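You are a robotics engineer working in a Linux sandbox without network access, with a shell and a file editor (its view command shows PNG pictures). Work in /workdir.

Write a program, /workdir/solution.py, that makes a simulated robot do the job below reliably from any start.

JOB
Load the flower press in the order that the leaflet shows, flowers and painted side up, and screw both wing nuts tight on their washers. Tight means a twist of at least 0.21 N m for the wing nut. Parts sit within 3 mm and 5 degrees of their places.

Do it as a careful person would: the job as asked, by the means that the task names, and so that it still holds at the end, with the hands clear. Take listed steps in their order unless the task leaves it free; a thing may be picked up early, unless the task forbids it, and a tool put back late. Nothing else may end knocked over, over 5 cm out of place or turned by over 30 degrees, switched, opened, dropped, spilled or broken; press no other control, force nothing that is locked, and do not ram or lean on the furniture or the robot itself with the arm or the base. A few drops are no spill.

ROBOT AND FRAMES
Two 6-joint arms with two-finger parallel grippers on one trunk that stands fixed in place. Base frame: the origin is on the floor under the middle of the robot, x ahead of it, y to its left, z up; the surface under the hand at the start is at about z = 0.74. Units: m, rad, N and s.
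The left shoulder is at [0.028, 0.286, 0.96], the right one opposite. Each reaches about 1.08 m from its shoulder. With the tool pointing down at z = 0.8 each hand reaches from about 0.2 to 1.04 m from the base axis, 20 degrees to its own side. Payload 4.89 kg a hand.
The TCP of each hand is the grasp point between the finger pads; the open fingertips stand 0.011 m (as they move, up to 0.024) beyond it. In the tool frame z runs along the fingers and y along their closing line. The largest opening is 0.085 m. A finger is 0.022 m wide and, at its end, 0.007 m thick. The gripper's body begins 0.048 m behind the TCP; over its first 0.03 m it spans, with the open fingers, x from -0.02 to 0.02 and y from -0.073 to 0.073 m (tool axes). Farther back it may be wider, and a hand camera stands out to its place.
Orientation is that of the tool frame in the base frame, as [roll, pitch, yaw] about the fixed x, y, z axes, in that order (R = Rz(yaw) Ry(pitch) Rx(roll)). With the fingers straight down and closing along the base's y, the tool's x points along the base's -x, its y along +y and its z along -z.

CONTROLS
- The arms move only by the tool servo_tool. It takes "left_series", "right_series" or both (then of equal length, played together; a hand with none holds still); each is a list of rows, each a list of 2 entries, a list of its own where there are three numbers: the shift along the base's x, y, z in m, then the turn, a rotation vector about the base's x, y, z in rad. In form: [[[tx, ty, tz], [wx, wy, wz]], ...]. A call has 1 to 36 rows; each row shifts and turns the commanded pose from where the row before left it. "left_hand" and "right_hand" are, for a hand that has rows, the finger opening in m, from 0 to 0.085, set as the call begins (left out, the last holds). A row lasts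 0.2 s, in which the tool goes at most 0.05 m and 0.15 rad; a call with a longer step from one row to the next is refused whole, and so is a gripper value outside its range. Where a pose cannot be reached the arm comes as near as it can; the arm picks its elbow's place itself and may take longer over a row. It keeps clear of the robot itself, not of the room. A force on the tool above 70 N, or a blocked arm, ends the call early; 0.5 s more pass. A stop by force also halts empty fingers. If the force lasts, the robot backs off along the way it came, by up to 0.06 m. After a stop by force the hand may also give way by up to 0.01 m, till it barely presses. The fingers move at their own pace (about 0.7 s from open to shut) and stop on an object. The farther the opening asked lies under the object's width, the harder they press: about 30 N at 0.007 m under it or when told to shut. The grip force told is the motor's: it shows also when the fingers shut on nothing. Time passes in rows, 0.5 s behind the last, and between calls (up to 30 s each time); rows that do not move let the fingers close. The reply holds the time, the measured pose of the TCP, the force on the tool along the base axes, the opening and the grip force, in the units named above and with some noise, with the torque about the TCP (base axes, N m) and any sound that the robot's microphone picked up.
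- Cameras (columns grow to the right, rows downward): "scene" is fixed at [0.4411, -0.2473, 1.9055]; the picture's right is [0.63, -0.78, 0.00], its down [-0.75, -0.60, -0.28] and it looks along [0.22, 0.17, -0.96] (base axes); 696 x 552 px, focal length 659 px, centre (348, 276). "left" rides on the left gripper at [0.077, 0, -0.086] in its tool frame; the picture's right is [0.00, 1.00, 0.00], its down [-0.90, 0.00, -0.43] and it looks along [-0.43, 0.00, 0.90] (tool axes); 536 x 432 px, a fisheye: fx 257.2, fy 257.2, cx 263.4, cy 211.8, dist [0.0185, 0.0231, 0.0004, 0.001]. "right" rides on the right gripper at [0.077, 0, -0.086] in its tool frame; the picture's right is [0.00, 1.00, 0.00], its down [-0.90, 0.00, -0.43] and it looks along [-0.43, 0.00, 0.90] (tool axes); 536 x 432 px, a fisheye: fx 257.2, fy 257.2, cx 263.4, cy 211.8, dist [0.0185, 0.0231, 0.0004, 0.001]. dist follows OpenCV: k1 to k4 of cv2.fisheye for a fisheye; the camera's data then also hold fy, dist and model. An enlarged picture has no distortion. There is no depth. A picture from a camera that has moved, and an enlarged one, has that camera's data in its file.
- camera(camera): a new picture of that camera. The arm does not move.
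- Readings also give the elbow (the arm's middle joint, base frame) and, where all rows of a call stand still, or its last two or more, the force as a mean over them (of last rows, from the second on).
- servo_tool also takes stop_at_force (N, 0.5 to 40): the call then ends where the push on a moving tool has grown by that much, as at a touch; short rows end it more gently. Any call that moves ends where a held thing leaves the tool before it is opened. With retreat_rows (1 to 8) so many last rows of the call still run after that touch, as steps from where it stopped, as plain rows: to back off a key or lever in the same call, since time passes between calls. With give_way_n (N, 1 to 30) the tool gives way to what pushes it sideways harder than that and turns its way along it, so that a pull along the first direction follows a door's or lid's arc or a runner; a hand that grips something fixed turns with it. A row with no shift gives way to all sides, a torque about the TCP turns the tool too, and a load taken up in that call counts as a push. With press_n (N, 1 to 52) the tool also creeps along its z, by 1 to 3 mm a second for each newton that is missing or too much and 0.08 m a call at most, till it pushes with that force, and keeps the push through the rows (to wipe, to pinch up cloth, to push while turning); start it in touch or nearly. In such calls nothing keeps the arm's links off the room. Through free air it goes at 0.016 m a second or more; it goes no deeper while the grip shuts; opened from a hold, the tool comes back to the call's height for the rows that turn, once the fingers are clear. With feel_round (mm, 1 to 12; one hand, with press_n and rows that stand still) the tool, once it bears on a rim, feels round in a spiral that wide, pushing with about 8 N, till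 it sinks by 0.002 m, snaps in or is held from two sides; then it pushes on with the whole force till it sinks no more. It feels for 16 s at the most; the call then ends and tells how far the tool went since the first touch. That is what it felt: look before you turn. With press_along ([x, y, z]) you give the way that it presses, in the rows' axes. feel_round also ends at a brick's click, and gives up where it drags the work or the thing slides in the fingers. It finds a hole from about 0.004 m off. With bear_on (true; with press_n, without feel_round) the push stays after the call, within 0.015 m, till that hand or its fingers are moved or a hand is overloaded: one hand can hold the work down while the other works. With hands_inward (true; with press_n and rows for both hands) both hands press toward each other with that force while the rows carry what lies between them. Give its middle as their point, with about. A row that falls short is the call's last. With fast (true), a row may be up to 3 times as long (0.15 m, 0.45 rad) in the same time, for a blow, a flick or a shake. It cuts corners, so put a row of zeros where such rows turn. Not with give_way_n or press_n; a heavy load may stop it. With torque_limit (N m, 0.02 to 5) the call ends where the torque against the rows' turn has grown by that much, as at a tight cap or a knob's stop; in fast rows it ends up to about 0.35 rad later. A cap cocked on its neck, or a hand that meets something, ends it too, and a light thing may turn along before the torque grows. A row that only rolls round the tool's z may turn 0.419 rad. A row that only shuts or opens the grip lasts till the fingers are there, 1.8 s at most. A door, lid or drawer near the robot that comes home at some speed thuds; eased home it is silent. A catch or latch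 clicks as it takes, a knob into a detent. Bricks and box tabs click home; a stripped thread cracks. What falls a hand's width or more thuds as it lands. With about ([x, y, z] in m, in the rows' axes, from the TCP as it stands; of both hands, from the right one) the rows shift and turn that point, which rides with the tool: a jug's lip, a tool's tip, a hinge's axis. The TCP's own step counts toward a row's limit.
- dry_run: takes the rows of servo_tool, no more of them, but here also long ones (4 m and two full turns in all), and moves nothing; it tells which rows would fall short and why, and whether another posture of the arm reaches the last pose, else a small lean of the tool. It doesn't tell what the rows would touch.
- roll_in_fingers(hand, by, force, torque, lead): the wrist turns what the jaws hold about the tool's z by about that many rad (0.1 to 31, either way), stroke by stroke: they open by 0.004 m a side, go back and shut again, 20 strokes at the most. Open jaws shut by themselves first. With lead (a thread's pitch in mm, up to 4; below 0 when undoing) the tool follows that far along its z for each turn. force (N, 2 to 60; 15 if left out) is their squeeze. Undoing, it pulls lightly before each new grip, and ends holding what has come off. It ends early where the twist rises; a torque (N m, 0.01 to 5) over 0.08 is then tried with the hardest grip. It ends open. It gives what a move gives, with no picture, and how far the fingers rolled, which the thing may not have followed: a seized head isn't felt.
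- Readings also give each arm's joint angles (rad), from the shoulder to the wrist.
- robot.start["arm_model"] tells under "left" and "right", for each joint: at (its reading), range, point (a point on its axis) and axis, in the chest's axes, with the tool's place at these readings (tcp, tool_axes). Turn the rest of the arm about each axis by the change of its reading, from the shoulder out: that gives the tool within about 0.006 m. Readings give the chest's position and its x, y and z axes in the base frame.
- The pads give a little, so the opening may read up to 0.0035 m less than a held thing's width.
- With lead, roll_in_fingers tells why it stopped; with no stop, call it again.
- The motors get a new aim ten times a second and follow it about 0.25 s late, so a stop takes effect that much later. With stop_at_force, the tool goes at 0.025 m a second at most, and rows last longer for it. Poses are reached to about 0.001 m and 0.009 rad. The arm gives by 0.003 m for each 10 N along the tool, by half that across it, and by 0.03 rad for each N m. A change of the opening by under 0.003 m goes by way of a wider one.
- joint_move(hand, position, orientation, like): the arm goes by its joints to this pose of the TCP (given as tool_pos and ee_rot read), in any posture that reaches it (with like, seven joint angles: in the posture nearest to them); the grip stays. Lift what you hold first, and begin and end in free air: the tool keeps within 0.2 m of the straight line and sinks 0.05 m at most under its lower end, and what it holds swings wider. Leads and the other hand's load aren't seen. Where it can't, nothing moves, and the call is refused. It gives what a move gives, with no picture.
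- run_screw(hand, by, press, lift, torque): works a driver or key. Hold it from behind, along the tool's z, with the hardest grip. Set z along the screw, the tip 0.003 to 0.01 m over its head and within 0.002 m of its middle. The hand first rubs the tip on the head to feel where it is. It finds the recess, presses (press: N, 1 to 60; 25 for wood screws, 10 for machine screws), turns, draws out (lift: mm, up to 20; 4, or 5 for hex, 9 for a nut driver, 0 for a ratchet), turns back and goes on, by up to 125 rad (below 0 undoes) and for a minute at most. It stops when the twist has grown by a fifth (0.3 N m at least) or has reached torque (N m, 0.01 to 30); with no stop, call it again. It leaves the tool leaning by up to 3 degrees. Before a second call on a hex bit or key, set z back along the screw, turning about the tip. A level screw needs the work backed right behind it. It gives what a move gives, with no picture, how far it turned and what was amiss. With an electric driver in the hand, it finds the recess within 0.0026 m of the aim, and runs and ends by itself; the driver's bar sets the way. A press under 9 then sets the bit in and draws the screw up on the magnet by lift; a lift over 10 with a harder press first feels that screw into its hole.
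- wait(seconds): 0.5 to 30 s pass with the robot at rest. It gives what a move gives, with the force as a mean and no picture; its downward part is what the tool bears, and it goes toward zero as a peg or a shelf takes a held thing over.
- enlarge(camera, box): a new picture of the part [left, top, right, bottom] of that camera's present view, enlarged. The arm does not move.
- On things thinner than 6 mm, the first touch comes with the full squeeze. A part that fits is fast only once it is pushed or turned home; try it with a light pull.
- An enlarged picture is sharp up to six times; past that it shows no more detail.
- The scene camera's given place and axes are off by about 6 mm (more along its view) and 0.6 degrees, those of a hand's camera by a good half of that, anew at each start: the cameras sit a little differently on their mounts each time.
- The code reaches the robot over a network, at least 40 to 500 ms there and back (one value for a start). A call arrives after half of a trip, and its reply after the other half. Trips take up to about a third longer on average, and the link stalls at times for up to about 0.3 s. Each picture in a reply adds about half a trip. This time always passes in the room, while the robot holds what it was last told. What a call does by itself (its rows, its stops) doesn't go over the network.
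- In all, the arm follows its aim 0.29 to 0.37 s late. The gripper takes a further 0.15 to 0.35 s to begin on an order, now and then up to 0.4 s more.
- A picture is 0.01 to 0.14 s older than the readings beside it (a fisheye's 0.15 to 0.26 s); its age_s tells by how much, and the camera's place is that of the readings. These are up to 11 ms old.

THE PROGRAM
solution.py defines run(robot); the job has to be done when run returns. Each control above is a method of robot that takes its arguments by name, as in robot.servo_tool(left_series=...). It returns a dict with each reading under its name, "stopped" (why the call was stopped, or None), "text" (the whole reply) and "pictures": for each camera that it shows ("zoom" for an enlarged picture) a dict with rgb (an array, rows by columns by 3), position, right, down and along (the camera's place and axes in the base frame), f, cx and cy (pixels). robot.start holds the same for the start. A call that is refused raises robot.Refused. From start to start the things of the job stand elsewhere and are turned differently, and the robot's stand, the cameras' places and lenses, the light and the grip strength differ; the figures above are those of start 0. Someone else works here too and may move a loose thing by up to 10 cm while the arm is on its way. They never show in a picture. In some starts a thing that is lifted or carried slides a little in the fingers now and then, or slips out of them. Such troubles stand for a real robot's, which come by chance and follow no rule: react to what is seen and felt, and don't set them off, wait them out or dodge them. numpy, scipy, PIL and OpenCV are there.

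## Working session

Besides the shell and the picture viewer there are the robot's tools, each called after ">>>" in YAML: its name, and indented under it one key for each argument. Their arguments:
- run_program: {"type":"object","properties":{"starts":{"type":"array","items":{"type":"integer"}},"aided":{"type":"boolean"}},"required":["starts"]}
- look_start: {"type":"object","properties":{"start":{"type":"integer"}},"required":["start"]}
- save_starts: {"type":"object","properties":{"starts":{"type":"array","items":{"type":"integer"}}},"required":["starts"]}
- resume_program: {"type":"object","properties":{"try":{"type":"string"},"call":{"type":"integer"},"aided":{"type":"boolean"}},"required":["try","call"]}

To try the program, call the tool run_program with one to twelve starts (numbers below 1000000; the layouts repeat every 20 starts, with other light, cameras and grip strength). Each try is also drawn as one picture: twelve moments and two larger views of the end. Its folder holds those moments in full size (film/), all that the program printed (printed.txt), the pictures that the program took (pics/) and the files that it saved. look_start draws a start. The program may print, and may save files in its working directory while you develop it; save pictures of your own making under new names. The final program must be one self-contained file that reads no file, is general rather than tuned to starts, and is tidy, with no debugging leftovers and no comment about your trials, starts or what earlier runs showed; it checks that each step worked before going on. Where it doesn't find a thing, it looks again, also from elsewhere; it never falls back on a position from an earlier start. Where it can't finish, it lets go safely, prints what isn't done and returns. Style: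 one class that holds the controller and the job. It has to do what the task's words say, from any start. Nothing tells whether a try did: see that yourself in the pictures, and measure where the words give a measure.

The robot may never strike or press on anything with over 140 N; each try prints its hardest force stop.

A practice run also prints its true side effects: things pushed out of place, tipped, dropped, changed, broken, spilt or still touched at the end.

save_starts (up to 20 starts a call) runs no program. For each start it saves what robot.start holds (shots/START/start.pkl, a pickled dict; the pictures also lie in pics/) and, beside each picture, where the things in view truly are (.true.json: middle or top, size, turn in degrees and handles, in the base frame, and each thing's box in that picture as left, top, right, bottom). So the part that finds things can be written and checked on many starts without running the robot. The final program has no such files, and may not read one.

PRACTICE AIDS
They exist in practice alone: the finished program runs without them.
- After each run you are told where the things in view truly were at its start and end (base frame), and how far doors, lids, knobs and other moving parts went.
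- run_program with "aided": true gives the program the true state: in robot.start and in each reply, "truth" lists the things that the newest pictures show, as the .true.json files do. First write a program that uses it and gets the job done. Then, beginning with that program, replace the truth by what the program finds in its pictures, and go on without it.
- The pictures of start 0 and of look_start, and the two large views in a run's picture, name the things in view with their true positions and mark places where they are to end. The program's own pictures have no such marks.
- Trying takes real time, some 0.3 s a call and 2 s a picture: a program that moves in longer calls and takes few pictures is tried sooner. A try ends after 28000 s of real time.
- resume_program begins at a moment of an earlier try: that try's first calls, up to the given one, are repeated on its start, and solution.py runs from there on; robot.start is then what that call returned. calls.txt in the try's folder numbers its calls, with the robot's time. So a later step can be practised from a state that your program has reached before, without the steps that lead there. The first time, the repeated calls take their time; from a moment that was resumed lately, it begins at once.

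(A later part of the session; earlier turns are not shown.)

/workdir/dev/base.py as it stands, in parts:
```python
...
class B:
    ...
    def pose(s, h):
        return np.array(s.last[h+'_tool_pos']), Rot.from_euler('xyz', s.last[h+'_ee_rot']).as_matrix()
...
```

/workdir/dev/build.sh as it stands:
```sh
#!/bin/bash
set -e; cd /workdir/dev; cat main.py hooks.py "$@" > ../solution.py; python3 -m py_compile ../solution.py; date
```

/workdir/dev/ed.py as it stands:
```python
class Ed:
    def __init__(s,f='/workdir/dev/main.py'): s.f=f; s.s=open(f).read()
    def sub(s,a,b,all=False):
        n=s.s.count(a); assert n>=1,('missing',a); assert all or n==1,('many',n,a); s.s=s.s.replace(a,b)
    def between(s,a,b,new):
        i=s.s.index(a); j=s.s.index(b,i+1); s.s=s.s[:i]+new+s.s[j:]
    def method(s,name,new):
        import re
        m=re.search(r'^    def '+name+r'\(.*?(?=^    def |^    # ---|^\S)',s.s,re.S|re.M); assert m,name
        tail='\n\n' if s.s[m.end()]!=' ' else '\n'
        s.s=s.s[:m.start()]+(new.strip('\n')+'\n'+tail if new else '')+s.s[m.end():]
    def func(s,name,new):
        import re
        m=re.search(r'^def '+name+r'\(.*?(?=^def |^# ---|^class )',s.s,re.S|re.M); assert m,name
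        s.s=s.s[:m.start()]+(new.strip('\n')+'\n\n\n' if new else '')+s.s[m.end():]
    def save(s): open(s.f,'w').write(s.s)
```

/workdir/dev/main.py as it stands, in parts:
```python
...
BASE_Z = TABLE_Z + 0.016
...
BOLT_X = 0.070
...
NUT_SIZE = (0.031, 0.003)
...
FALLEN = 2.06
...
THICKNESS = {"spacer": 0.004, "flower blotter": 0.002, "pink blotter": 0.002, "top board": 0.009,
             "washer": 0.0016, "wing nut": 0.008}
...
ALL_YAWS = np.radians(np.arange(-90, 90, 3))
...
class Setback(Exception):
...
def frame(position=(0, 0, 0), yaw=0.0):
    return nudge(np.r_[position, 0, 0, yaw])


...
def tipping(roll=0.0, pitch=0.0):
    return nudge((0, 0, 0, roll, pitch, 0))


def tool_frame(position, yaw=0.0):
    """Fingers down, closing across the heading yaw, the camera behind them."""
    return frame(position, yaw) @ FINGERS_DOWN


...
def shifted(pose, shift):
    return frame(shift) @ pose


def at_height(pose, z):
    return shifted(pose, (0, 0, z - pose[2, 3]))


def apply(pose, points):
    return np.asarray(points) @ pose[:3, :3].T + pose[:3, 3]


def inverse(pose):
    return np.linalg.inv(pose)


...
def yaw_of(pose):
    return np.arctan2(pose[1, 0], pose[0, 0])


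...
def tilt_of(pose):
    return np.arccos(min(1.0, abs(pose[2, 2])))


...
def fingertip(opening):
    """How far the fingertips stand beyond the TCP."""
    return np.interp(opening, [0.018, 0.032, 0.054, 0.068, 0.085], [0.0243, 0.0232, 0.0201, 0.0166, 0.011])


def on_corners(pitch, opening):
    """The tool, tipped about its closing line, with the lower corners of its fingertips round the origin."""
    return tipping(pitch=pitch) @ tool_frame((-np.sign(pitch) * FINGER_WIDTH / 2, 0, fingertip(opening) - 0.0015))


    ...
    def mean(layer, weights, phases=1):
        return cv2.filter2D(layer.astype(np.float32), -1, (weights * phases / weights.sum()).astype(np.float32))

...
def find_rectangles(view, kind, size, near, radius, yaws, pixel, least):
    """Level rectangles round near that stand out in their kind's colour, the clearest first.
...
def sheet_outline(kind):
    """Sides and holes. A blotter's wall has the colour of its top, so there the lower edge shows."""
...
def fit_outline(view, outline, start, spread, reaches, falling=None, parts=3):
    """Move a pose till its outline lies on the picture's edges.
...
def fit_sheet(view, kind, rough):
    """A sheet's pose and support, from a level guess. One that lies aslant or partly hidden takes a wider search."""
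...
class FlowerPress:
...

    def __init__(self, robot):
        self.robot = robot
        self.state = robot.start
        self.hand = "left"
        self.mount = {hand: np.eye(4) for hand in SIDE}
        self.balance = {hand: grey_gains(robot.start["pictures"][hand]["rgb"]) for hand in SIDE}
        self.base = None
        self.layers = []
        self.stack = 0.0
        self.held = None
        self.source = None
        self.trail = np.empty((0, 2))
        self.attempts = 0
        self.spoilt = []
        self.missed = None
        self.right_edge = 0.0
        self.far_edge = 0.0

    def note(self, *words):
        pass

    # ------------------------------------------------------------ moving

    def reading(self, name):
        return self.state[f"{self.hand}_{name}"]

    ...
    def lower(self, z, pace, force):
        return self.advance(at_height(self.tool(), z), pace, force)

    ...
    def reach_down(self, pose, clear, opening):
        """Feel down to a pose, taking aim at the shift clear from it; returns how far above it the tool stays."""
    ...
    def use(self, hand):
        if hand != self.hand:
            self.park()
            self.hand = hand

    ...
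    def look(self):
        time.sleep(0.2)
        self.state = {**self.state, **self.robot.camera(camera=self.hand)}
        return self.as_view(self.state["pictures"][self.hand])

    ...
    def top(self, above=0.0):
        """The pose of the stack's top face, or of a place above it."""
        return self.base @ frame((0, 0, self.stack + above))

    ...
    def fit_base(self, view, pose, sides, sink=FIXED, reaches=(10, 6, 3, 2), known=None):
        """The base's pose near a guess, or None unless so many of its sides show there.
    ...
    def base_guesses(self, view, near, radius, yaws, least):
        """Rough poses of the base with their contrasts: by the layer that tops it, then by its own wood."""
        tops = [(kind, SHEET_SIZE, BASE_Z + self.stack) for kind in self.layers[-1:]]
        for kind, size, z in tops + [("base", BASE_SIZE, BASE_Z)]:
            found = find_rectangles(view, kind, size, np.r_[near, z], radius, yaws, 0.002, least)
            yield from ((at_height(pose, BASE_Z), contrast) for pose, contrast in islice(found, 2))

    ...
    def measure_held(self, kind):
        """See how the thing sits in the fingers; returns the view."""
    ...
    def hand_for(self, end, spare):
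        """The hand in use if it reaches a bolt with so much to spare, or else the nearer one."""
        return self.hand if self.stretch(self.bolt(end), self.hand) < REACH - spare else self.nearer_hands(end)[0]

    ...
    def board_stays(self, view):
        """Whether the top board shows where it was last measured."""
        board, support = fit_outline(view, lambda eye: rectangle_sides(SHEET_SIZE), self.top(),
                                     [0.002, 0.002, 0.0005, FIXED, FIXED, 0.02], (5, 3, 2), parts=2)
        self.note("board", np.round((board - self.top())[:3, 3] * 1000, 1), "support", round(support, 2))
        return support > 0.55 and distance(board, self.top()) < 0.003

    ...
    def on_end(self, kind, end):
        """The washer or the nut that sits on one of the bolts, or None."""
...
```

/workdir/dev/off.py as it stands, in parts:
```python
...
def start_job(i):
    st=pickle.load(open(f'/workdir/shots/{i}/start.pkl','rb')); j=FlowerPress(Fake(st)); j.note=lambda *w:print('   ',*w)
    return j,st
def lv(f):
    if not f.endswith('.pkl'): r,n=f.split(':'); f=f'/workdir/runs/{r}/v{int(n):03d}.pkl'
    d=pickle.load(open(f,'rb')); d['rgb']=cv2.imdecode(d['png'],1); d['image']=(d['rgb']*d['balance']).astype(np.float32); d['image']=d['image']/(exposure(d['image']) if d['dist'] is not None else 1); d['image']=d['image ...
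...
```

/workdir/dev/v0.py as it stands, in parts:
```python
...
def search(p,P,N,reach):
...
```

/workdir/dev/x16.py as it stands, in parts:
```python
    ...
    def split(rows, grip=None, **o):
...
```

View /workdir/pics/m.png

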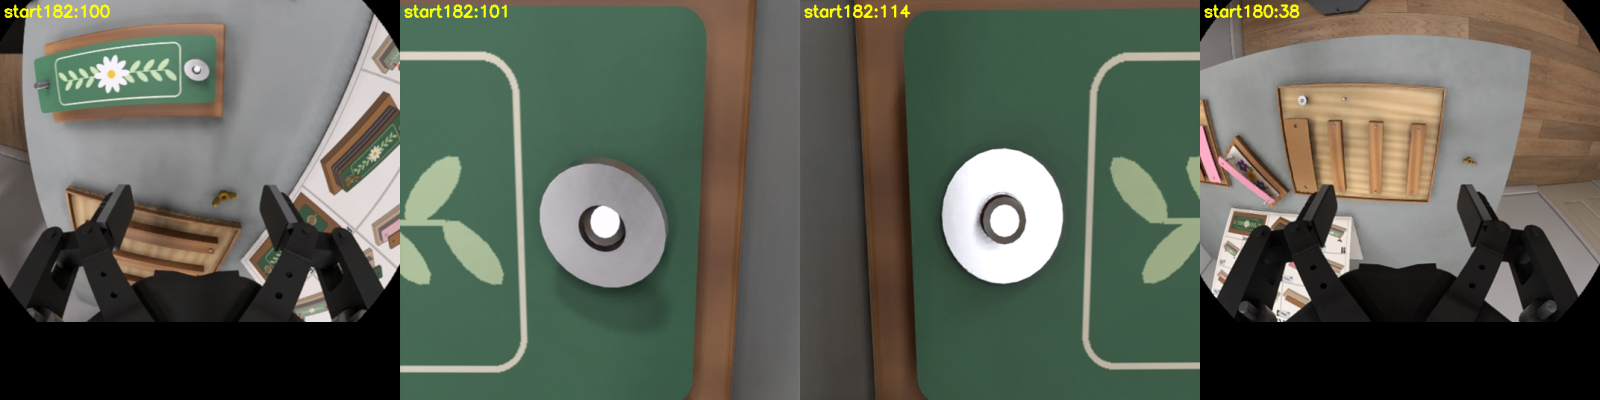

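```bash
cd /workdir; for s in 240 244 247; do echo == $s; grep -h "stroke True\|STEP tight\|STEP check\|torque" runs/036_start$s/log.txt | sed 's/stopped: stopped in row//; s/^\[[0-9]* //' | cut -c1-175; done; grep -m3 -i "torque" runs/036_start247/calls.txt | cut -c1-300
```

```text
== 240
632s v118] STEP tightening wing nut 2
732s v120] stroke True 0.0011 [0.7354, -0.1101, 0.82] 1.63 -1.64 0.0055 [-3.2, 5.2, 24.2] [0.13, 0.11, 0.07]
751s v120] stroke True 0.0009 [0.7351, -0.1112, 0.8198] 1.62 -1.64 0.0058 [-3.8, 0.3, 22.2] [0.01, 0.1, 0.01]
770s v120] stroke True 0.0004 [0.735, -0.1111, 0.8193] 1.63 -1.65 0.0057 [-3.8, -1.3, 22.8] [-0.01, 0.08, 0.09]
789s v120]  20 (left hand): the torque grew by the amount asked; the commanded pose is  [0.7357, -0.1108, 0.8192]
789s v120] stroke True 0.0003 [0.7357, -0.1108, 0.8192] 1.63 0.47 0.0072 [-0.9, 0.7, 3.5] [0.04, 0.05, 0.15]
799s v120]  12 (left hand): the torque grew by the amount asked; the commanded pose is  [0.7351, -0.1107, 0.8193]
799s v120] stroke True 0.0004 [0.7351, -0.1107, 0.8193] 0.67 0.51 0.0057 [-1.0, -0.1, 1.6] [0.02, -0.02, -0.02]
800s v120] STEP tightening wing nut 1
921s v122] stroke True 0.0009 [0.8323, -0.008, 0.8198] 1.63 -1.64 0.0054 [-4.5, -4.2, 22.3] [-0.08, 0.12, 0.07]
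940s v122] stroke True 0.0003 [0.8324, -0.0077, 0.8192] 1.62 -1.65 0.0056 [-4.2, -3.3, 21.6] [-0.11, 0.14, 0.05]
958s v122]  19 (right hand): the torque grew by the amount asked; the commanded pose is [0.8323, -0.0073, 0.8193]
958s v122] stroke True 0.0004 [0.8323, -0.0073, 0.8193] 1.62 0.52 0.0075 [0.0, 0.2, 3.2] [0.04, 0.01, 0.13]
970s v122]  12 (right hand): the torque grew by the amount asked; the commanded pose is [0.833, -0.0069, 0.8192]
970s v122] stroke True 0.0003 [0.833, -0.0069, 0.8192] 0.73 0.46 0.0089 [-0.4, -0.5, 3.1] [0.0, 0.02, 0.19]
971s v122] STEP checking wing nut 2
992s v124]  12 (right hand): the torque grew by the amount asked; the commanded pose is [0.7376, -0.1067, 0.8193]
992s v124] stroke True 0.0004 [0.7376, -0.1067, 0.8193] 0.6 0.32 0.0092 [0.4, -0.3, 2.7] [-0.04, 0.0, 0.21]
== 244
529s v113] STEP tightening wing nut 2
633s v115] stroke True 0.001 [0.5908, 0.1082, 0.8199] 1.62 -1.65 0.0057 [-2.7, -0.5, 21.7] [-0.03, 0.06, 0.05]
652s v115] stroke True 0.0005 [0.5897, 0.1087, 0.8194] 1.63 -1.65 0.0055 [-2.1, -1.6, 22.7] [-0.02, 0.1, 0.02]
671s v115]  32 (right hand): the torque grew by the amount asked; the commanded pose is [0.5901, 0.1087, 0.8194]
671s v115] stroke True 0.0005 [0.5901, 0.1087, 0.8194] 1.62 -1.27 0.0081 [-0.1, 0.2, 0.7] [-0.01, -0.02, 0.13]
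686s v115]  13 (right hand): the torque grew by the amount asked; the commanded pose is [0.5901, 0.1076, 0.8194]
686s v115] stroke True 0.0005 [0.5901, 0.1076, 0.8194] -1.03 -1.37 0.006 [-1.3, 0.3, 4.5] [-0.05, 0.05, 0.21]
688s v115] STEP tightening wing nut 1
798s v118] stroke True 0.0012 [0.7194, 0.0546, 0.8201] 1.61 -1.65 0.0053 [-4.7, -3.1, 21.4] [-0.12, 0.13, 0.03]
819s v118] stroke True 0.0008 [0.7194, 0.055, 0.8197] 1.61 -1.65 0.0055 [-4.9, -2.9, 22.8] [-0.05, 0.18, 0.01]
839s v118]  33 (right hand): the torque grew by the amount asked; the commanded pose is [0.7185, 0.055, 0.8193]
839s v118] stroke True 0.0004 [0.7185, 0.055, 0.8193] 1.61 -1.47 0.008 [0.2, -0.6, 1.4] [-0.02, 0.0, 0.17]
848s v118]  12 (right hand): the torque grew by the amount asked; the commanded pose is [0.7187, 0.0553, 0.8194]
848s v118] stroke True 0.0005 [0.7187, 0.0553, 0.8194] -1.23 -1.4 0.0056 [-0.4, -0.2, 2.4] [-0.02, 0.02, -0.03]
850s v118] STEP checking wing nut 2
867s v120]  14 (right hand): the torque grew by the amount asked; the commanded pose is [0.5898, 0.1105, 0.8195]
867s v120] stroke True 0.0006 [0.5898, 0.1105, 0.8195] -1.21 -1.63 0.006 [0.7, 1.9, 2.9] [-0.01, -0.05, 0.25]
== 247
465s v108] STEP tightening wing nut 2
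557s v110] stroke True 0.0012 [0.594, 0.0001, 0.8201] 1.62 -1.65 0.0056 [-4.6, 2.2, 20.2] [0.08, 0.14, 0.03]
576s v110] stroke True 0.0007 [0.5953, -0.0004, 0.8196] 1.61 -1.65 0.0056 [-5.1, 4.7, 21.0] [0.05, 0.18, 0.03]
595s v110]  30 (left hand): the torque grew by the amount asked; the commanded pose is  [0.5953, -0.0005, 0.8195]
595s v110] stroke True 0.0006 [0.5953, -0.0005, 0.8195] 1.62 -0.99 0.006 [-0.7, -0.3, 1.4] [0.0, 0.02, 0.12]
608s v110]  12 (left hand): the torque grew by the amount asked; the commanded pose is  [0.595, -0.0003, 0.8192]
608s v110] stroke True 0.0003 [0.595, -0.0003, 0.8192] -0.85 -1.05 0.0063 [-0.8, -0.1, 1.4] [0.02, 0.02, 0.14]
610s v110] STEP tightening wing nut 1
706s v112]  11 (left hand): the torque grew by the amount asked; the commanded pose is  [0.7082, 0.0828, 0.8195]
721s v112]  17 (left hand): the torque grew by the amount asked; the commanded pose is  [0.7088, 0.0818, 0.8195]
721s v112] stroke True 0.0006 [0.7088, 0.0818, 0.8195] -0.75 -1.47 0.0062 [-0.9, 0.0, 0.9] [0.02, 0.01, 0.14]
735s v112]  12 (left hand): the torque grew by the amount asked; the commanded pose is  [0.7083, 0.0818, 0.8193]
735s v112] stroke True 0.0004 [0.7083, 0.0818, 0.8193] -1.31 -1.53 0.0068 [0.2, -0.1, 2.4] [0.06, 0.02, 0.15]
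737s v112] STEP checking wing nut 2
748s v114]  11 (left hand): the torque grew by the amount asked; the commanded pose is  [0.5952, -0.0, 0.8191]
748s v114] stroke True 0.0002 [0.5952, -0.0, 0.8191] -0.89 -1.1 0.0054 [-0.7, -0.2, 1.0] [0.08, 0.01, 0.11]
```

```bash
cd /workdir/dev; cp main.py main_v13.py; cat > e23.py <<'E'
from ed import Ed
e=Ed()
e.sub('''            if not self.board_stays(self.measure_held(kind)):
''','''            view = self.measure_held(kind)
            if tilt_of(self.held) < 0.6 and not self.board_stays(view):
''')
e.sub('for way in (-1, -1, -1, 1, 1, 1, 1):','for way in [-1] * 5 + [1] * 6:')
e.sub('''        fits = colours.min() > 0.15 and support > 0.45 and np.linalg.norm((sheet - place)[:2, 3]) < 0.003
        lies = fits or laid and colours.mean() > 0.25
''','''        lies = colours.min() > 0.15 and support > 0.45 and np.linalg.norm((sheet - place)[:2, 3]) < 0.003
        if laid and not lies and colours.mean() > 0.25:
            sheet, support = fit_sheet(view, kind, place)
            self.note("aslant?", np.round(sheet[:3, 3], 4), round(tilt_of(sheet), 2), "support", round(support, 2))
            lies = support < 0.68 or sheet[2, 3] < place[2, 3] + 0.004
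''')
e.sub('''        A spacer hardly stands out from the bare base, so one that was laid there needs less proof.
''','''        A spacer hardly stands out from the bare base, so one that was laid need only not show higher up.
''')
e.method('washer_lies','''
    def washer_lies(self, end, laid):
        """Whether a washer lies round a bolt, if need be once the fingertips have pushed down one that hung on it."""
        if self.on_end("washer", end) is not None:
            return True
        astride = tool_frame(apply(self.top(fingertip(0) + 0.003), (end * BOLT_X, 0, 0)))
        self.reach_down(astride, (0, 0, 0.018), 0.011)
        return self.on_end("washer", end) is not None
''')
e.save()
E
python3 e23.py; cat > t52.py <<'E'
from off import *
import re
j,st=start_job(0)
for f in sorted(glob.glob('/workdir/runs/03[1567]_*/log.txt')):
    L=open(f).read().split('\n'); kind=None
    for i,l in enumerate(L):
        m=re.search(r'STEP layer \d+ \(?([a-z ]+)',l)
        if m: kind=m.group(1).strip()
        if '] placed' in l and '] down' in ''.join(L[i-4:i]):
            w=l.split('support')[1].split(); sup=float(w[0])
            if sup>0.55: continue
            n=int(re.search(r' v(\d+)',l).group(1)); v=lv(f.split('/')[-2]+f':{n}')
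            base=j.fit_base.__func__(type('X',(),dict(stack=v['stack'],note=lambda *a:0))(),v,v['base'],2)
            if base is None: base=v['base']
            place=base@frame((0,0,v['stack']+THICKNESS[kind]))
            s,su=fit_sheet(v,kind,place)
            print(f.split('/')[-2],n,kind,sup,'->',round(su,2),np.round((s-place)[:3,3]*1000,1),round(tilt_of(s),2))
E
python3 t52.py
```

```text
037_start180 37 pink blotter 0.38 -> 0.7 [-3.7 -2.  30.5] 0.4
```

```bash
cd /workdir/dev; cat > strip.py <<'E'
"""dev/main.py -> the final program (no notes)."""
import ast,re,sys
s=open('/workdir/dev/main.py').read()
s=s.replace('''    def note(self, *words):
        pass

''','')
s=re.sub(r'^ *self\.note\(.*\)\n','',s,flags=re.M)
s=re.sub(r'^( *)noted = ','\\1',s,flags=re.M)
tree=ast.parse(s)
for fn in [n for n in ast.walk(tree) if isinstance(n,ast.FunctionDef)]:
    st={n.id for n in ast.walk(fn) if isinstance(n,ast.Name) and isinstance(n.ctx,ast.Store)}
    ld={n.id for n in ast.walk(fn) if isinstance(n,ast.Name) and isinstance(n.ctx,ast.Load)}
    ar={a.arg for a in fn.args.args}
    if (st|ar)-ld-{'_','self'}: print('unused in',fn.name,(st|ar)-ld-{'_','self'})
for n in [n.name for n in ast.walk(tree) if isinstance(n,(ast.FunctionDef,ast.ClassDef))]+[t.id for n in tree.body if isinstance(n,ast.Assign) for t in ast.walk(n.targets[0]) if isinstance(t,ast.Name)]:
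    if len(re.findall(r'\b'+n+r'\b',s))<2 and n not in('run','__init__'): print('never used',n)
for i,l in enumerate(s.split('\n'),1):
    if len(l)>120: print('long',i,len(l),l.strip()[:70])
open(sys.argv[1],'w').write(s); print(len(s.split('\n')),'lines')
E
python3 strip.py /tmp/final.py; grep -n "short = " main.py
```

```text
unused in bolt_outline {'eye'}
unused in nut_outline {'eye'}
unused in held_nut_outline {'eye'}
unused in search_base {'contrast'}
unused in take {'short'}
unused in push_along {'short'}
unused in thread_sheet {'short'}
unused in washer_lies {'laid'}
unused in turn_up {'short'}
unused in nut_stands {'laid'}
never used WING_SPAN
long 494 127 face = apply(sheet, [(x, side * y, 0) for side in (-1, 1) for x in np.
long 579 121 """The lean that keeps the forearm off the wall, where the tool goes f
long 828 121 """Whether a find is worth a closer look. Beyond where the sheets lay 
long 858 124 found = [(rough, score + np.any(np.linalg.norm(trail - rough[:2, 3], a
long 907 121 for wings, _ in islice(find_rectangles(view, kind, NUT_SIZE, rough[:3,
long 947 124 return max(0.85 * width - 0.002, 0.0012) < self.reading("width") < wid
long 1085 131 sheet, support = fit_outline(view, sheet_outline(kind), place, [0.002,
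long 1189 121 """Grip a nut by its wings; far out to the side the hand leans to keep
1398 lines
946:            short = self.reach_down(goal, up * (high - low + 0.013), opening)
1062:        short = self.reach_down(start, (0, 0, 0.01), 0.0)
1085:            short = self.lower((place(-0.008) @ inverse(self.held))[2, 3], 0.003, 4)
1154:            short = self.lower(down[2, 3], 0.003, 2.5)
1159:                    short = self.tool()[2, 3] - down[2, 3]
1191:                short = self.reach_down(shifted(washer, (0, 0, -0.005)) @ on_corners(0.85, 0.023), (0, 0, 0.011), 0.023)
1276:        short = self.lower(goal[2, 3] - 0.004, 0.003, 2.5)
```

```bash
cd /workdir/dev; cat > e24.py <<'E'
from ed import Ed
e=Ed()
e.sub('WING_SPAN = 0.032\n','')
e.sub('''class Setback(Exception):
    """A step did not go as it should and has to be started afresh."""
''','''# Raised where a step did not go as it should and has to be started afresh.
Setback = RuntimeError
''')
e.sub('''"points part pixels across found")


# Raised''','''"points part pixels across found")

# Raised''')
e.sub('''    face = apply(sheet, [(x, side * y, 0) for side in (-1, 1) for x in np.linspace(-0.072, 0.072, 30) for y in (0.017, 0.022)])
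''','''    face = apply(sheet, [(x, side * y, 0)
                         for side, x, y in product((-1, 1), np.linspace(-0.072, 0.072, 30), (0.017, 0.022))])
''')
e.sub('"""The lean that keeps the forearm off the wall, where the tool goes farther to the right than the sheets lay."""','"""The lean that keeps the forearm off the wall, where the tool is farther right than the sheets lay."""')
e.sub('''"""Whether a find is worth a closer look. Beyond where the sheets lay are the leaflet's drawings and the wall."""''','''"""Whether a find is worth a closer look. Beyond the sheets' places are the leaflet's drawings and the wall."""''')
e.sub('''            found = [(rough, score + np.any(np.linalg.norm(trail - rough[:2, 3], axis=1) < 0.04)) for rough, score in found]
''','''            found = [(rough, score + np.any(np.linalg.norm(trail - rough[:2, 3], axis=1) < 0.04))
                     for rough, score in found]
''')
e.sub('''            for wings, _ in islice(find_rectangles(view, kind, NUT_SIZE, rough[:3, 3], 0.002, ALL_YAWS, 0.0004, 0.0), 1):
                rough = frame(rough[:3, 3], yaw_of(wings))
''','''            found = find_rectangles(view, kind, NUT_SIZE, rough[:3, 3], 0.002, ALL_YAWS, 0.0004, 0.0)
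            wings, _ = next(found, (rough, 0))
            rough = frame(rough[:3, 3], yaw_of(wings))
''')
e.sub('''        return max(0.85 * width - 0.002, 0.0012) < self.reading("width") < width + 0.002 and self.reading("grasp_force") > 5
''','''        narrowest = max(0.85 * width - 0.002, 0.0012)
        return narrowest < self.reading("width") < width + 0.002 and self.reading("grasp_force") > 5
''')
e.sub('''fit_outline(view, sheet_outline(kind), place, [0.002, 0.002, 0.003, 0.02, 0.02, 0.02], (5, 3, 2), parts=5)''','''fit_outline(view, sheet_outline(kind), place,
                                     [0.002, 0.002, 0.003, 0.02, 0.02, 0.02], (5, 3, 2), parts=5)''')
e.sub('"""Grip a nut by its wings; far out to the side the hand leans to keep the arm off the wall. Returns the lean."""','"""Grip a nut by its wings; far out to the side the hand leans away from the wall. Returns the lean."""')
e.sub('''            short = self.reach_down(goal, up * (high - low + 0.013), opening)
            self.note("tipped: short", round(short, 4))''','''            noted = self.reach_down(goal, up * (high - low + 0.013), opening)
            self.note("tipped: short", round(noted, 4))''')
e.sub('short = self.reach_down(start, (0, 0, 0.01), 0.0)','noted = self.reach_down(start, (0, 0, 0.01), 0.0)')
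e.sub('self.note("pushed", way, round(short, 4)','self.note("pushed", way, round(noted, 4)')
e.sub('''            short = self.lower((place(-0.008) @ inverse(self.held))[2, 3], 0.003, 4)
''','''            noted = self.lower((place(-0.008) @ inverse(self.held))[2, 3], 0.003, 4)
''')
e.sub('''["tool"] @ self.held
            self.note("in: short", round(short, 4))''','''["tool"] @ self.held
            self.note("in: short", round(noted, 4))''')
e.sub('''        short = self.lower(goal[2, 3] - 0.004, 0.003, 2.5)
        self.note("set down: short", round(short, 4)''','''        noted = self.lower(goal[2, 3] - 0.004, 0.003, 2.5)
        self.note("set down: short", round(noted, 4)''')
e.sub('''            for pose, contrast in self.base_guesses(view, spot, 0.28, ALL_YAWS, 0.45):
                self.note("base contrast", np.round(pose[:2, 3], 3), round(contrast, 2))
''','''            for pose in self.base_guesses(view, spot, 0.28, ALL_YAWS, 0.45):
                self.note("base guess", np.round(pose[:2, 3], 3))
''')
e.sub('for pose, _ in self.base_guesses(','for pose in self.base_guesses(')
e.sub('yield from ((at_height(pose, BASE_Z), contrast) for pose, contrast in islice(found, 2))','yield from (at_height(pose, BASE_Z) for pose, _ in islice(found, 2))')
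e.sub('"""Rough poses of the base with their contrasts: by','"""Rough poses of the base: by')
e.sub('''                short = self.reach_down(shifted(washer, (0, 0, -0.005)) @ on_corners(0.85, 0.023), (0, 0, 0.011), 0.023)
''','''                goal = shifted(washer, (0, 0, -0.005)) @ on_corners(0.85, 0.023)
                short = self.reach_down(goal, (0, 0, 0.011), 0.023)
''')
e.sub('''            except (Setback, self.robot.Refused) as setback:
                trouble = setback''','''            except (Setback, self.robot.Refused, ValueError, cv2.error) as setback:
                trouble = setback''')
e.sub('''        self.base = None
        self.layers = []
        self.stack = 0.0
        self.held = None
        self.source = None
        self.trail = np.empty((0, 2))
        self.attempts = 0
        self.spoilt = []
        self.missed = None
        self.right_edge = 0.0
        self.far_edge = 0.0
''','''        self.base = None                # pose of the base's top face
        self.layers = []                # the sheets laid so far
        self.stack = 0.0                # their height
        self.held = None                # pose of the held thing in the tool frame
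        self.source = None              # the tool's pose when it gripped that thing
        self.trail = np.empty((0, 2))   # the way along which a part was lost
        self.attempts = 0               # how often the present step has been started afresh
        self.spoilt = []                # tool poses of its grips that did not hold
        self.missed = None              # pose of the thing that the last grip missed
        self.right_edge = 0.0           # how far right and how far ahead the sheets lay
        self.far_edge = 0.0
''')
e.sub('FALLEN = 2.06\n','FALLEN_ROLL = 2.06\n'); e.sub('tipping(FALLEN)','tipping(FALLEN_ROLL)')
e.sub('''WOOD_EDGE = np.array([1.0, 0.0, -1.0])
''','''# The mix of colours that drops from wood to table, and the score from which a washer or a nut shows clearly.
WOOD_EDGE = np.array([1.0, 0.0, -1.0])
CLEAR = 0.7
''')
e.sub('''SIDE = {"left": 1, "right": -1}
REACH = 0.895
FARTHEST = 0.86
TRAVEL_Z = 0.845
CLEAR = 0.7
''','''# The robot: its level reach from an arm's first axis, the farthest x searched, a height that clears all things.
SIDE = {"left": 1, "right": -1}
REACH = 0.895
FARTHEST = 0.86
TRAVEL_Z = 0.845
''')
e.sub('''FINGERS_DOWN = np.diag([-1.0, 1, -1, 1])
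FIXED = 1e-6
''','''FINGERS_DOWN = np.diag([-1.0, 1, -1, 1])

# Fitting: the spread that pins a part of a pose, and the turns at which rectangles are sought.
FIXED = 1e-6
''')
e.save()
E
python3 e24.py && python3 strip.py /tmp/final.py; sed -n 1,70p /tmp/final.py; ./build.sh
```

```text
unused in bolt_outline {'eye'}
unused in nut_outline {'eye'}
unused in held_nut_outline {'eye'}
unused in washer_lies {'laid'}
unused in nut_stands {'laid'}
1406 lines
"""Load the flower press in the leaflet's order and screw both wing nuts tight."""
import time
from collections import namedtuple
from contextlib import suppress
from itertools import islice, product

import cv2
import numpy as np
from scipy.spatial.transform import Rotation

# Steps 2 to 9 of the leaflet, from the bottom up; washers and wing nuts follow.
LAYERS = ("spacer", "flower blotter", "pink blotter", "spacer",
          "flower blotter", "pink blotter", "spacer", "top board")

# The kit's measures (m). A thing's pose is that of its top face, a nut's that of its hub's top.
TABLE_Z = 0.74
BASE_SIZE = (0.190, 0.090)
BASE_Z = TABLE_Z + 0.016
BASE_BEVEL = 0.0006
BOLT_X = 0.070
BOLT_LENGTH = 0.0445
BOLT_TIP_RADIUS = 0.002
SHEET_SIZE = (0.168, 0.054)
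SHEET_HOLE_RADIUS = 0.00375
WASHER_RADIUS = 0.00895
HUB_RADIUS = 0.00646
BORE_RADIUS = 0.00336
NUT_SIZE = (0.031, 0.003)
WING_WIDTH = 0.0028
FALLEN_ROLL = 2.06
WING_CORNERS = ((0.0155, 0.001), (0.0161, 0.00725), (0.0138, 0.00935), (0.0103, 0.0094))
THICKNESS = {"spacer": 0.004, "flower blotter": 0.002, "pink blotter": 0.002, "top board": 0.009,
             "washer": 0.0016, "wing nut": 0.008}
TRAY_REST_Z = TABLE_Z + 0.0215
LOOSE_Z = TABLE_Z + 0.013

# The mix of colours that drops from wood to table, and the score from which a washer or a nut shows clearly.
WOOD_EDGE = np.array([1.0, 0.0, -1.0])
CLEAR = 0.7

# Screwing: the twist aimed at (N m), the push that keeps the base from turning along (N), the headings
# between which the wrist strokes, and the openings at which the fingers drive the wings and pass round them.
TWIST = 0.36
HOLD_DOWN = 22
STROKE_START, STROKE_END = 1.75, -1.65
SLOT, ROUND_WINGS = 0.0045, 0.044

# The robot: its level reach from an arm's first axis, the farthest x searched, a height that clears all things.
SIDE = {"left": 1, "right": -1}
REACH = 0.895
FARTHEST = 0.86
TRAVEL_Z = 0.845
ARM_GIVE = 0.0003
FINGER_WIDTH = 0.022
STILL = [[0.0, 0.0, 0.0], [0.0, 0.0, 0.0]]
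FINGERS_DOWN = np.diag([-1.0, 1, -1, 1])

# Fitting: the spread that pins a part of a pose, and the turns at which rectangles are sought.
FIXED = 1e-6
ALL_YAWS = np.radians(np.arange(-90, 90, 3))

Edges = namedtuple("Edges", "points part pixels across found")

# Raised where a step did not go as it should and has to be started afresh.
Setback = RuntimeError


# ---------------------------------------------------------------- geometry

def frame(position=(0, 0, 0), yaw=0.0):
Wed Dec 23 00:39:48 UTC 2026
```

```bash
cd /workdir/dev; cat > e25.py <<'E'
from ed import Ed
e=Ed()
e.sub('''        astride = tool_frame(''','''        self.use(self.hand_for(end, 0.015))
        astride = tool_frame(''')
e.save()
E
python3 e25.py; ./build.sh; cp main.py main_v14.py
cat > chk.sh <<'E'
#!/bin/bash
# chk.sh RUN: setbacks and oddities of a dev run
for d in /workdir/runs/$1_*; do echo "== ${d##*start}: $(awk '/STEP/{s=$0; sub(/.*STEP /,"",s)} /SETBACK|felt|pull|aslant|Traceback|thud|crack|pushed/{l=$0; sub(/^\[[^]]*\] /,"",l); printf "%s: %s; ", substr(s,1,22), substr(l,1,48)}' $d/log.txt | cut -c1-420)"; done
E
chmod +x chk.sh
```

```text
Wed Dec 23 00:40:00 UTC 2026
```

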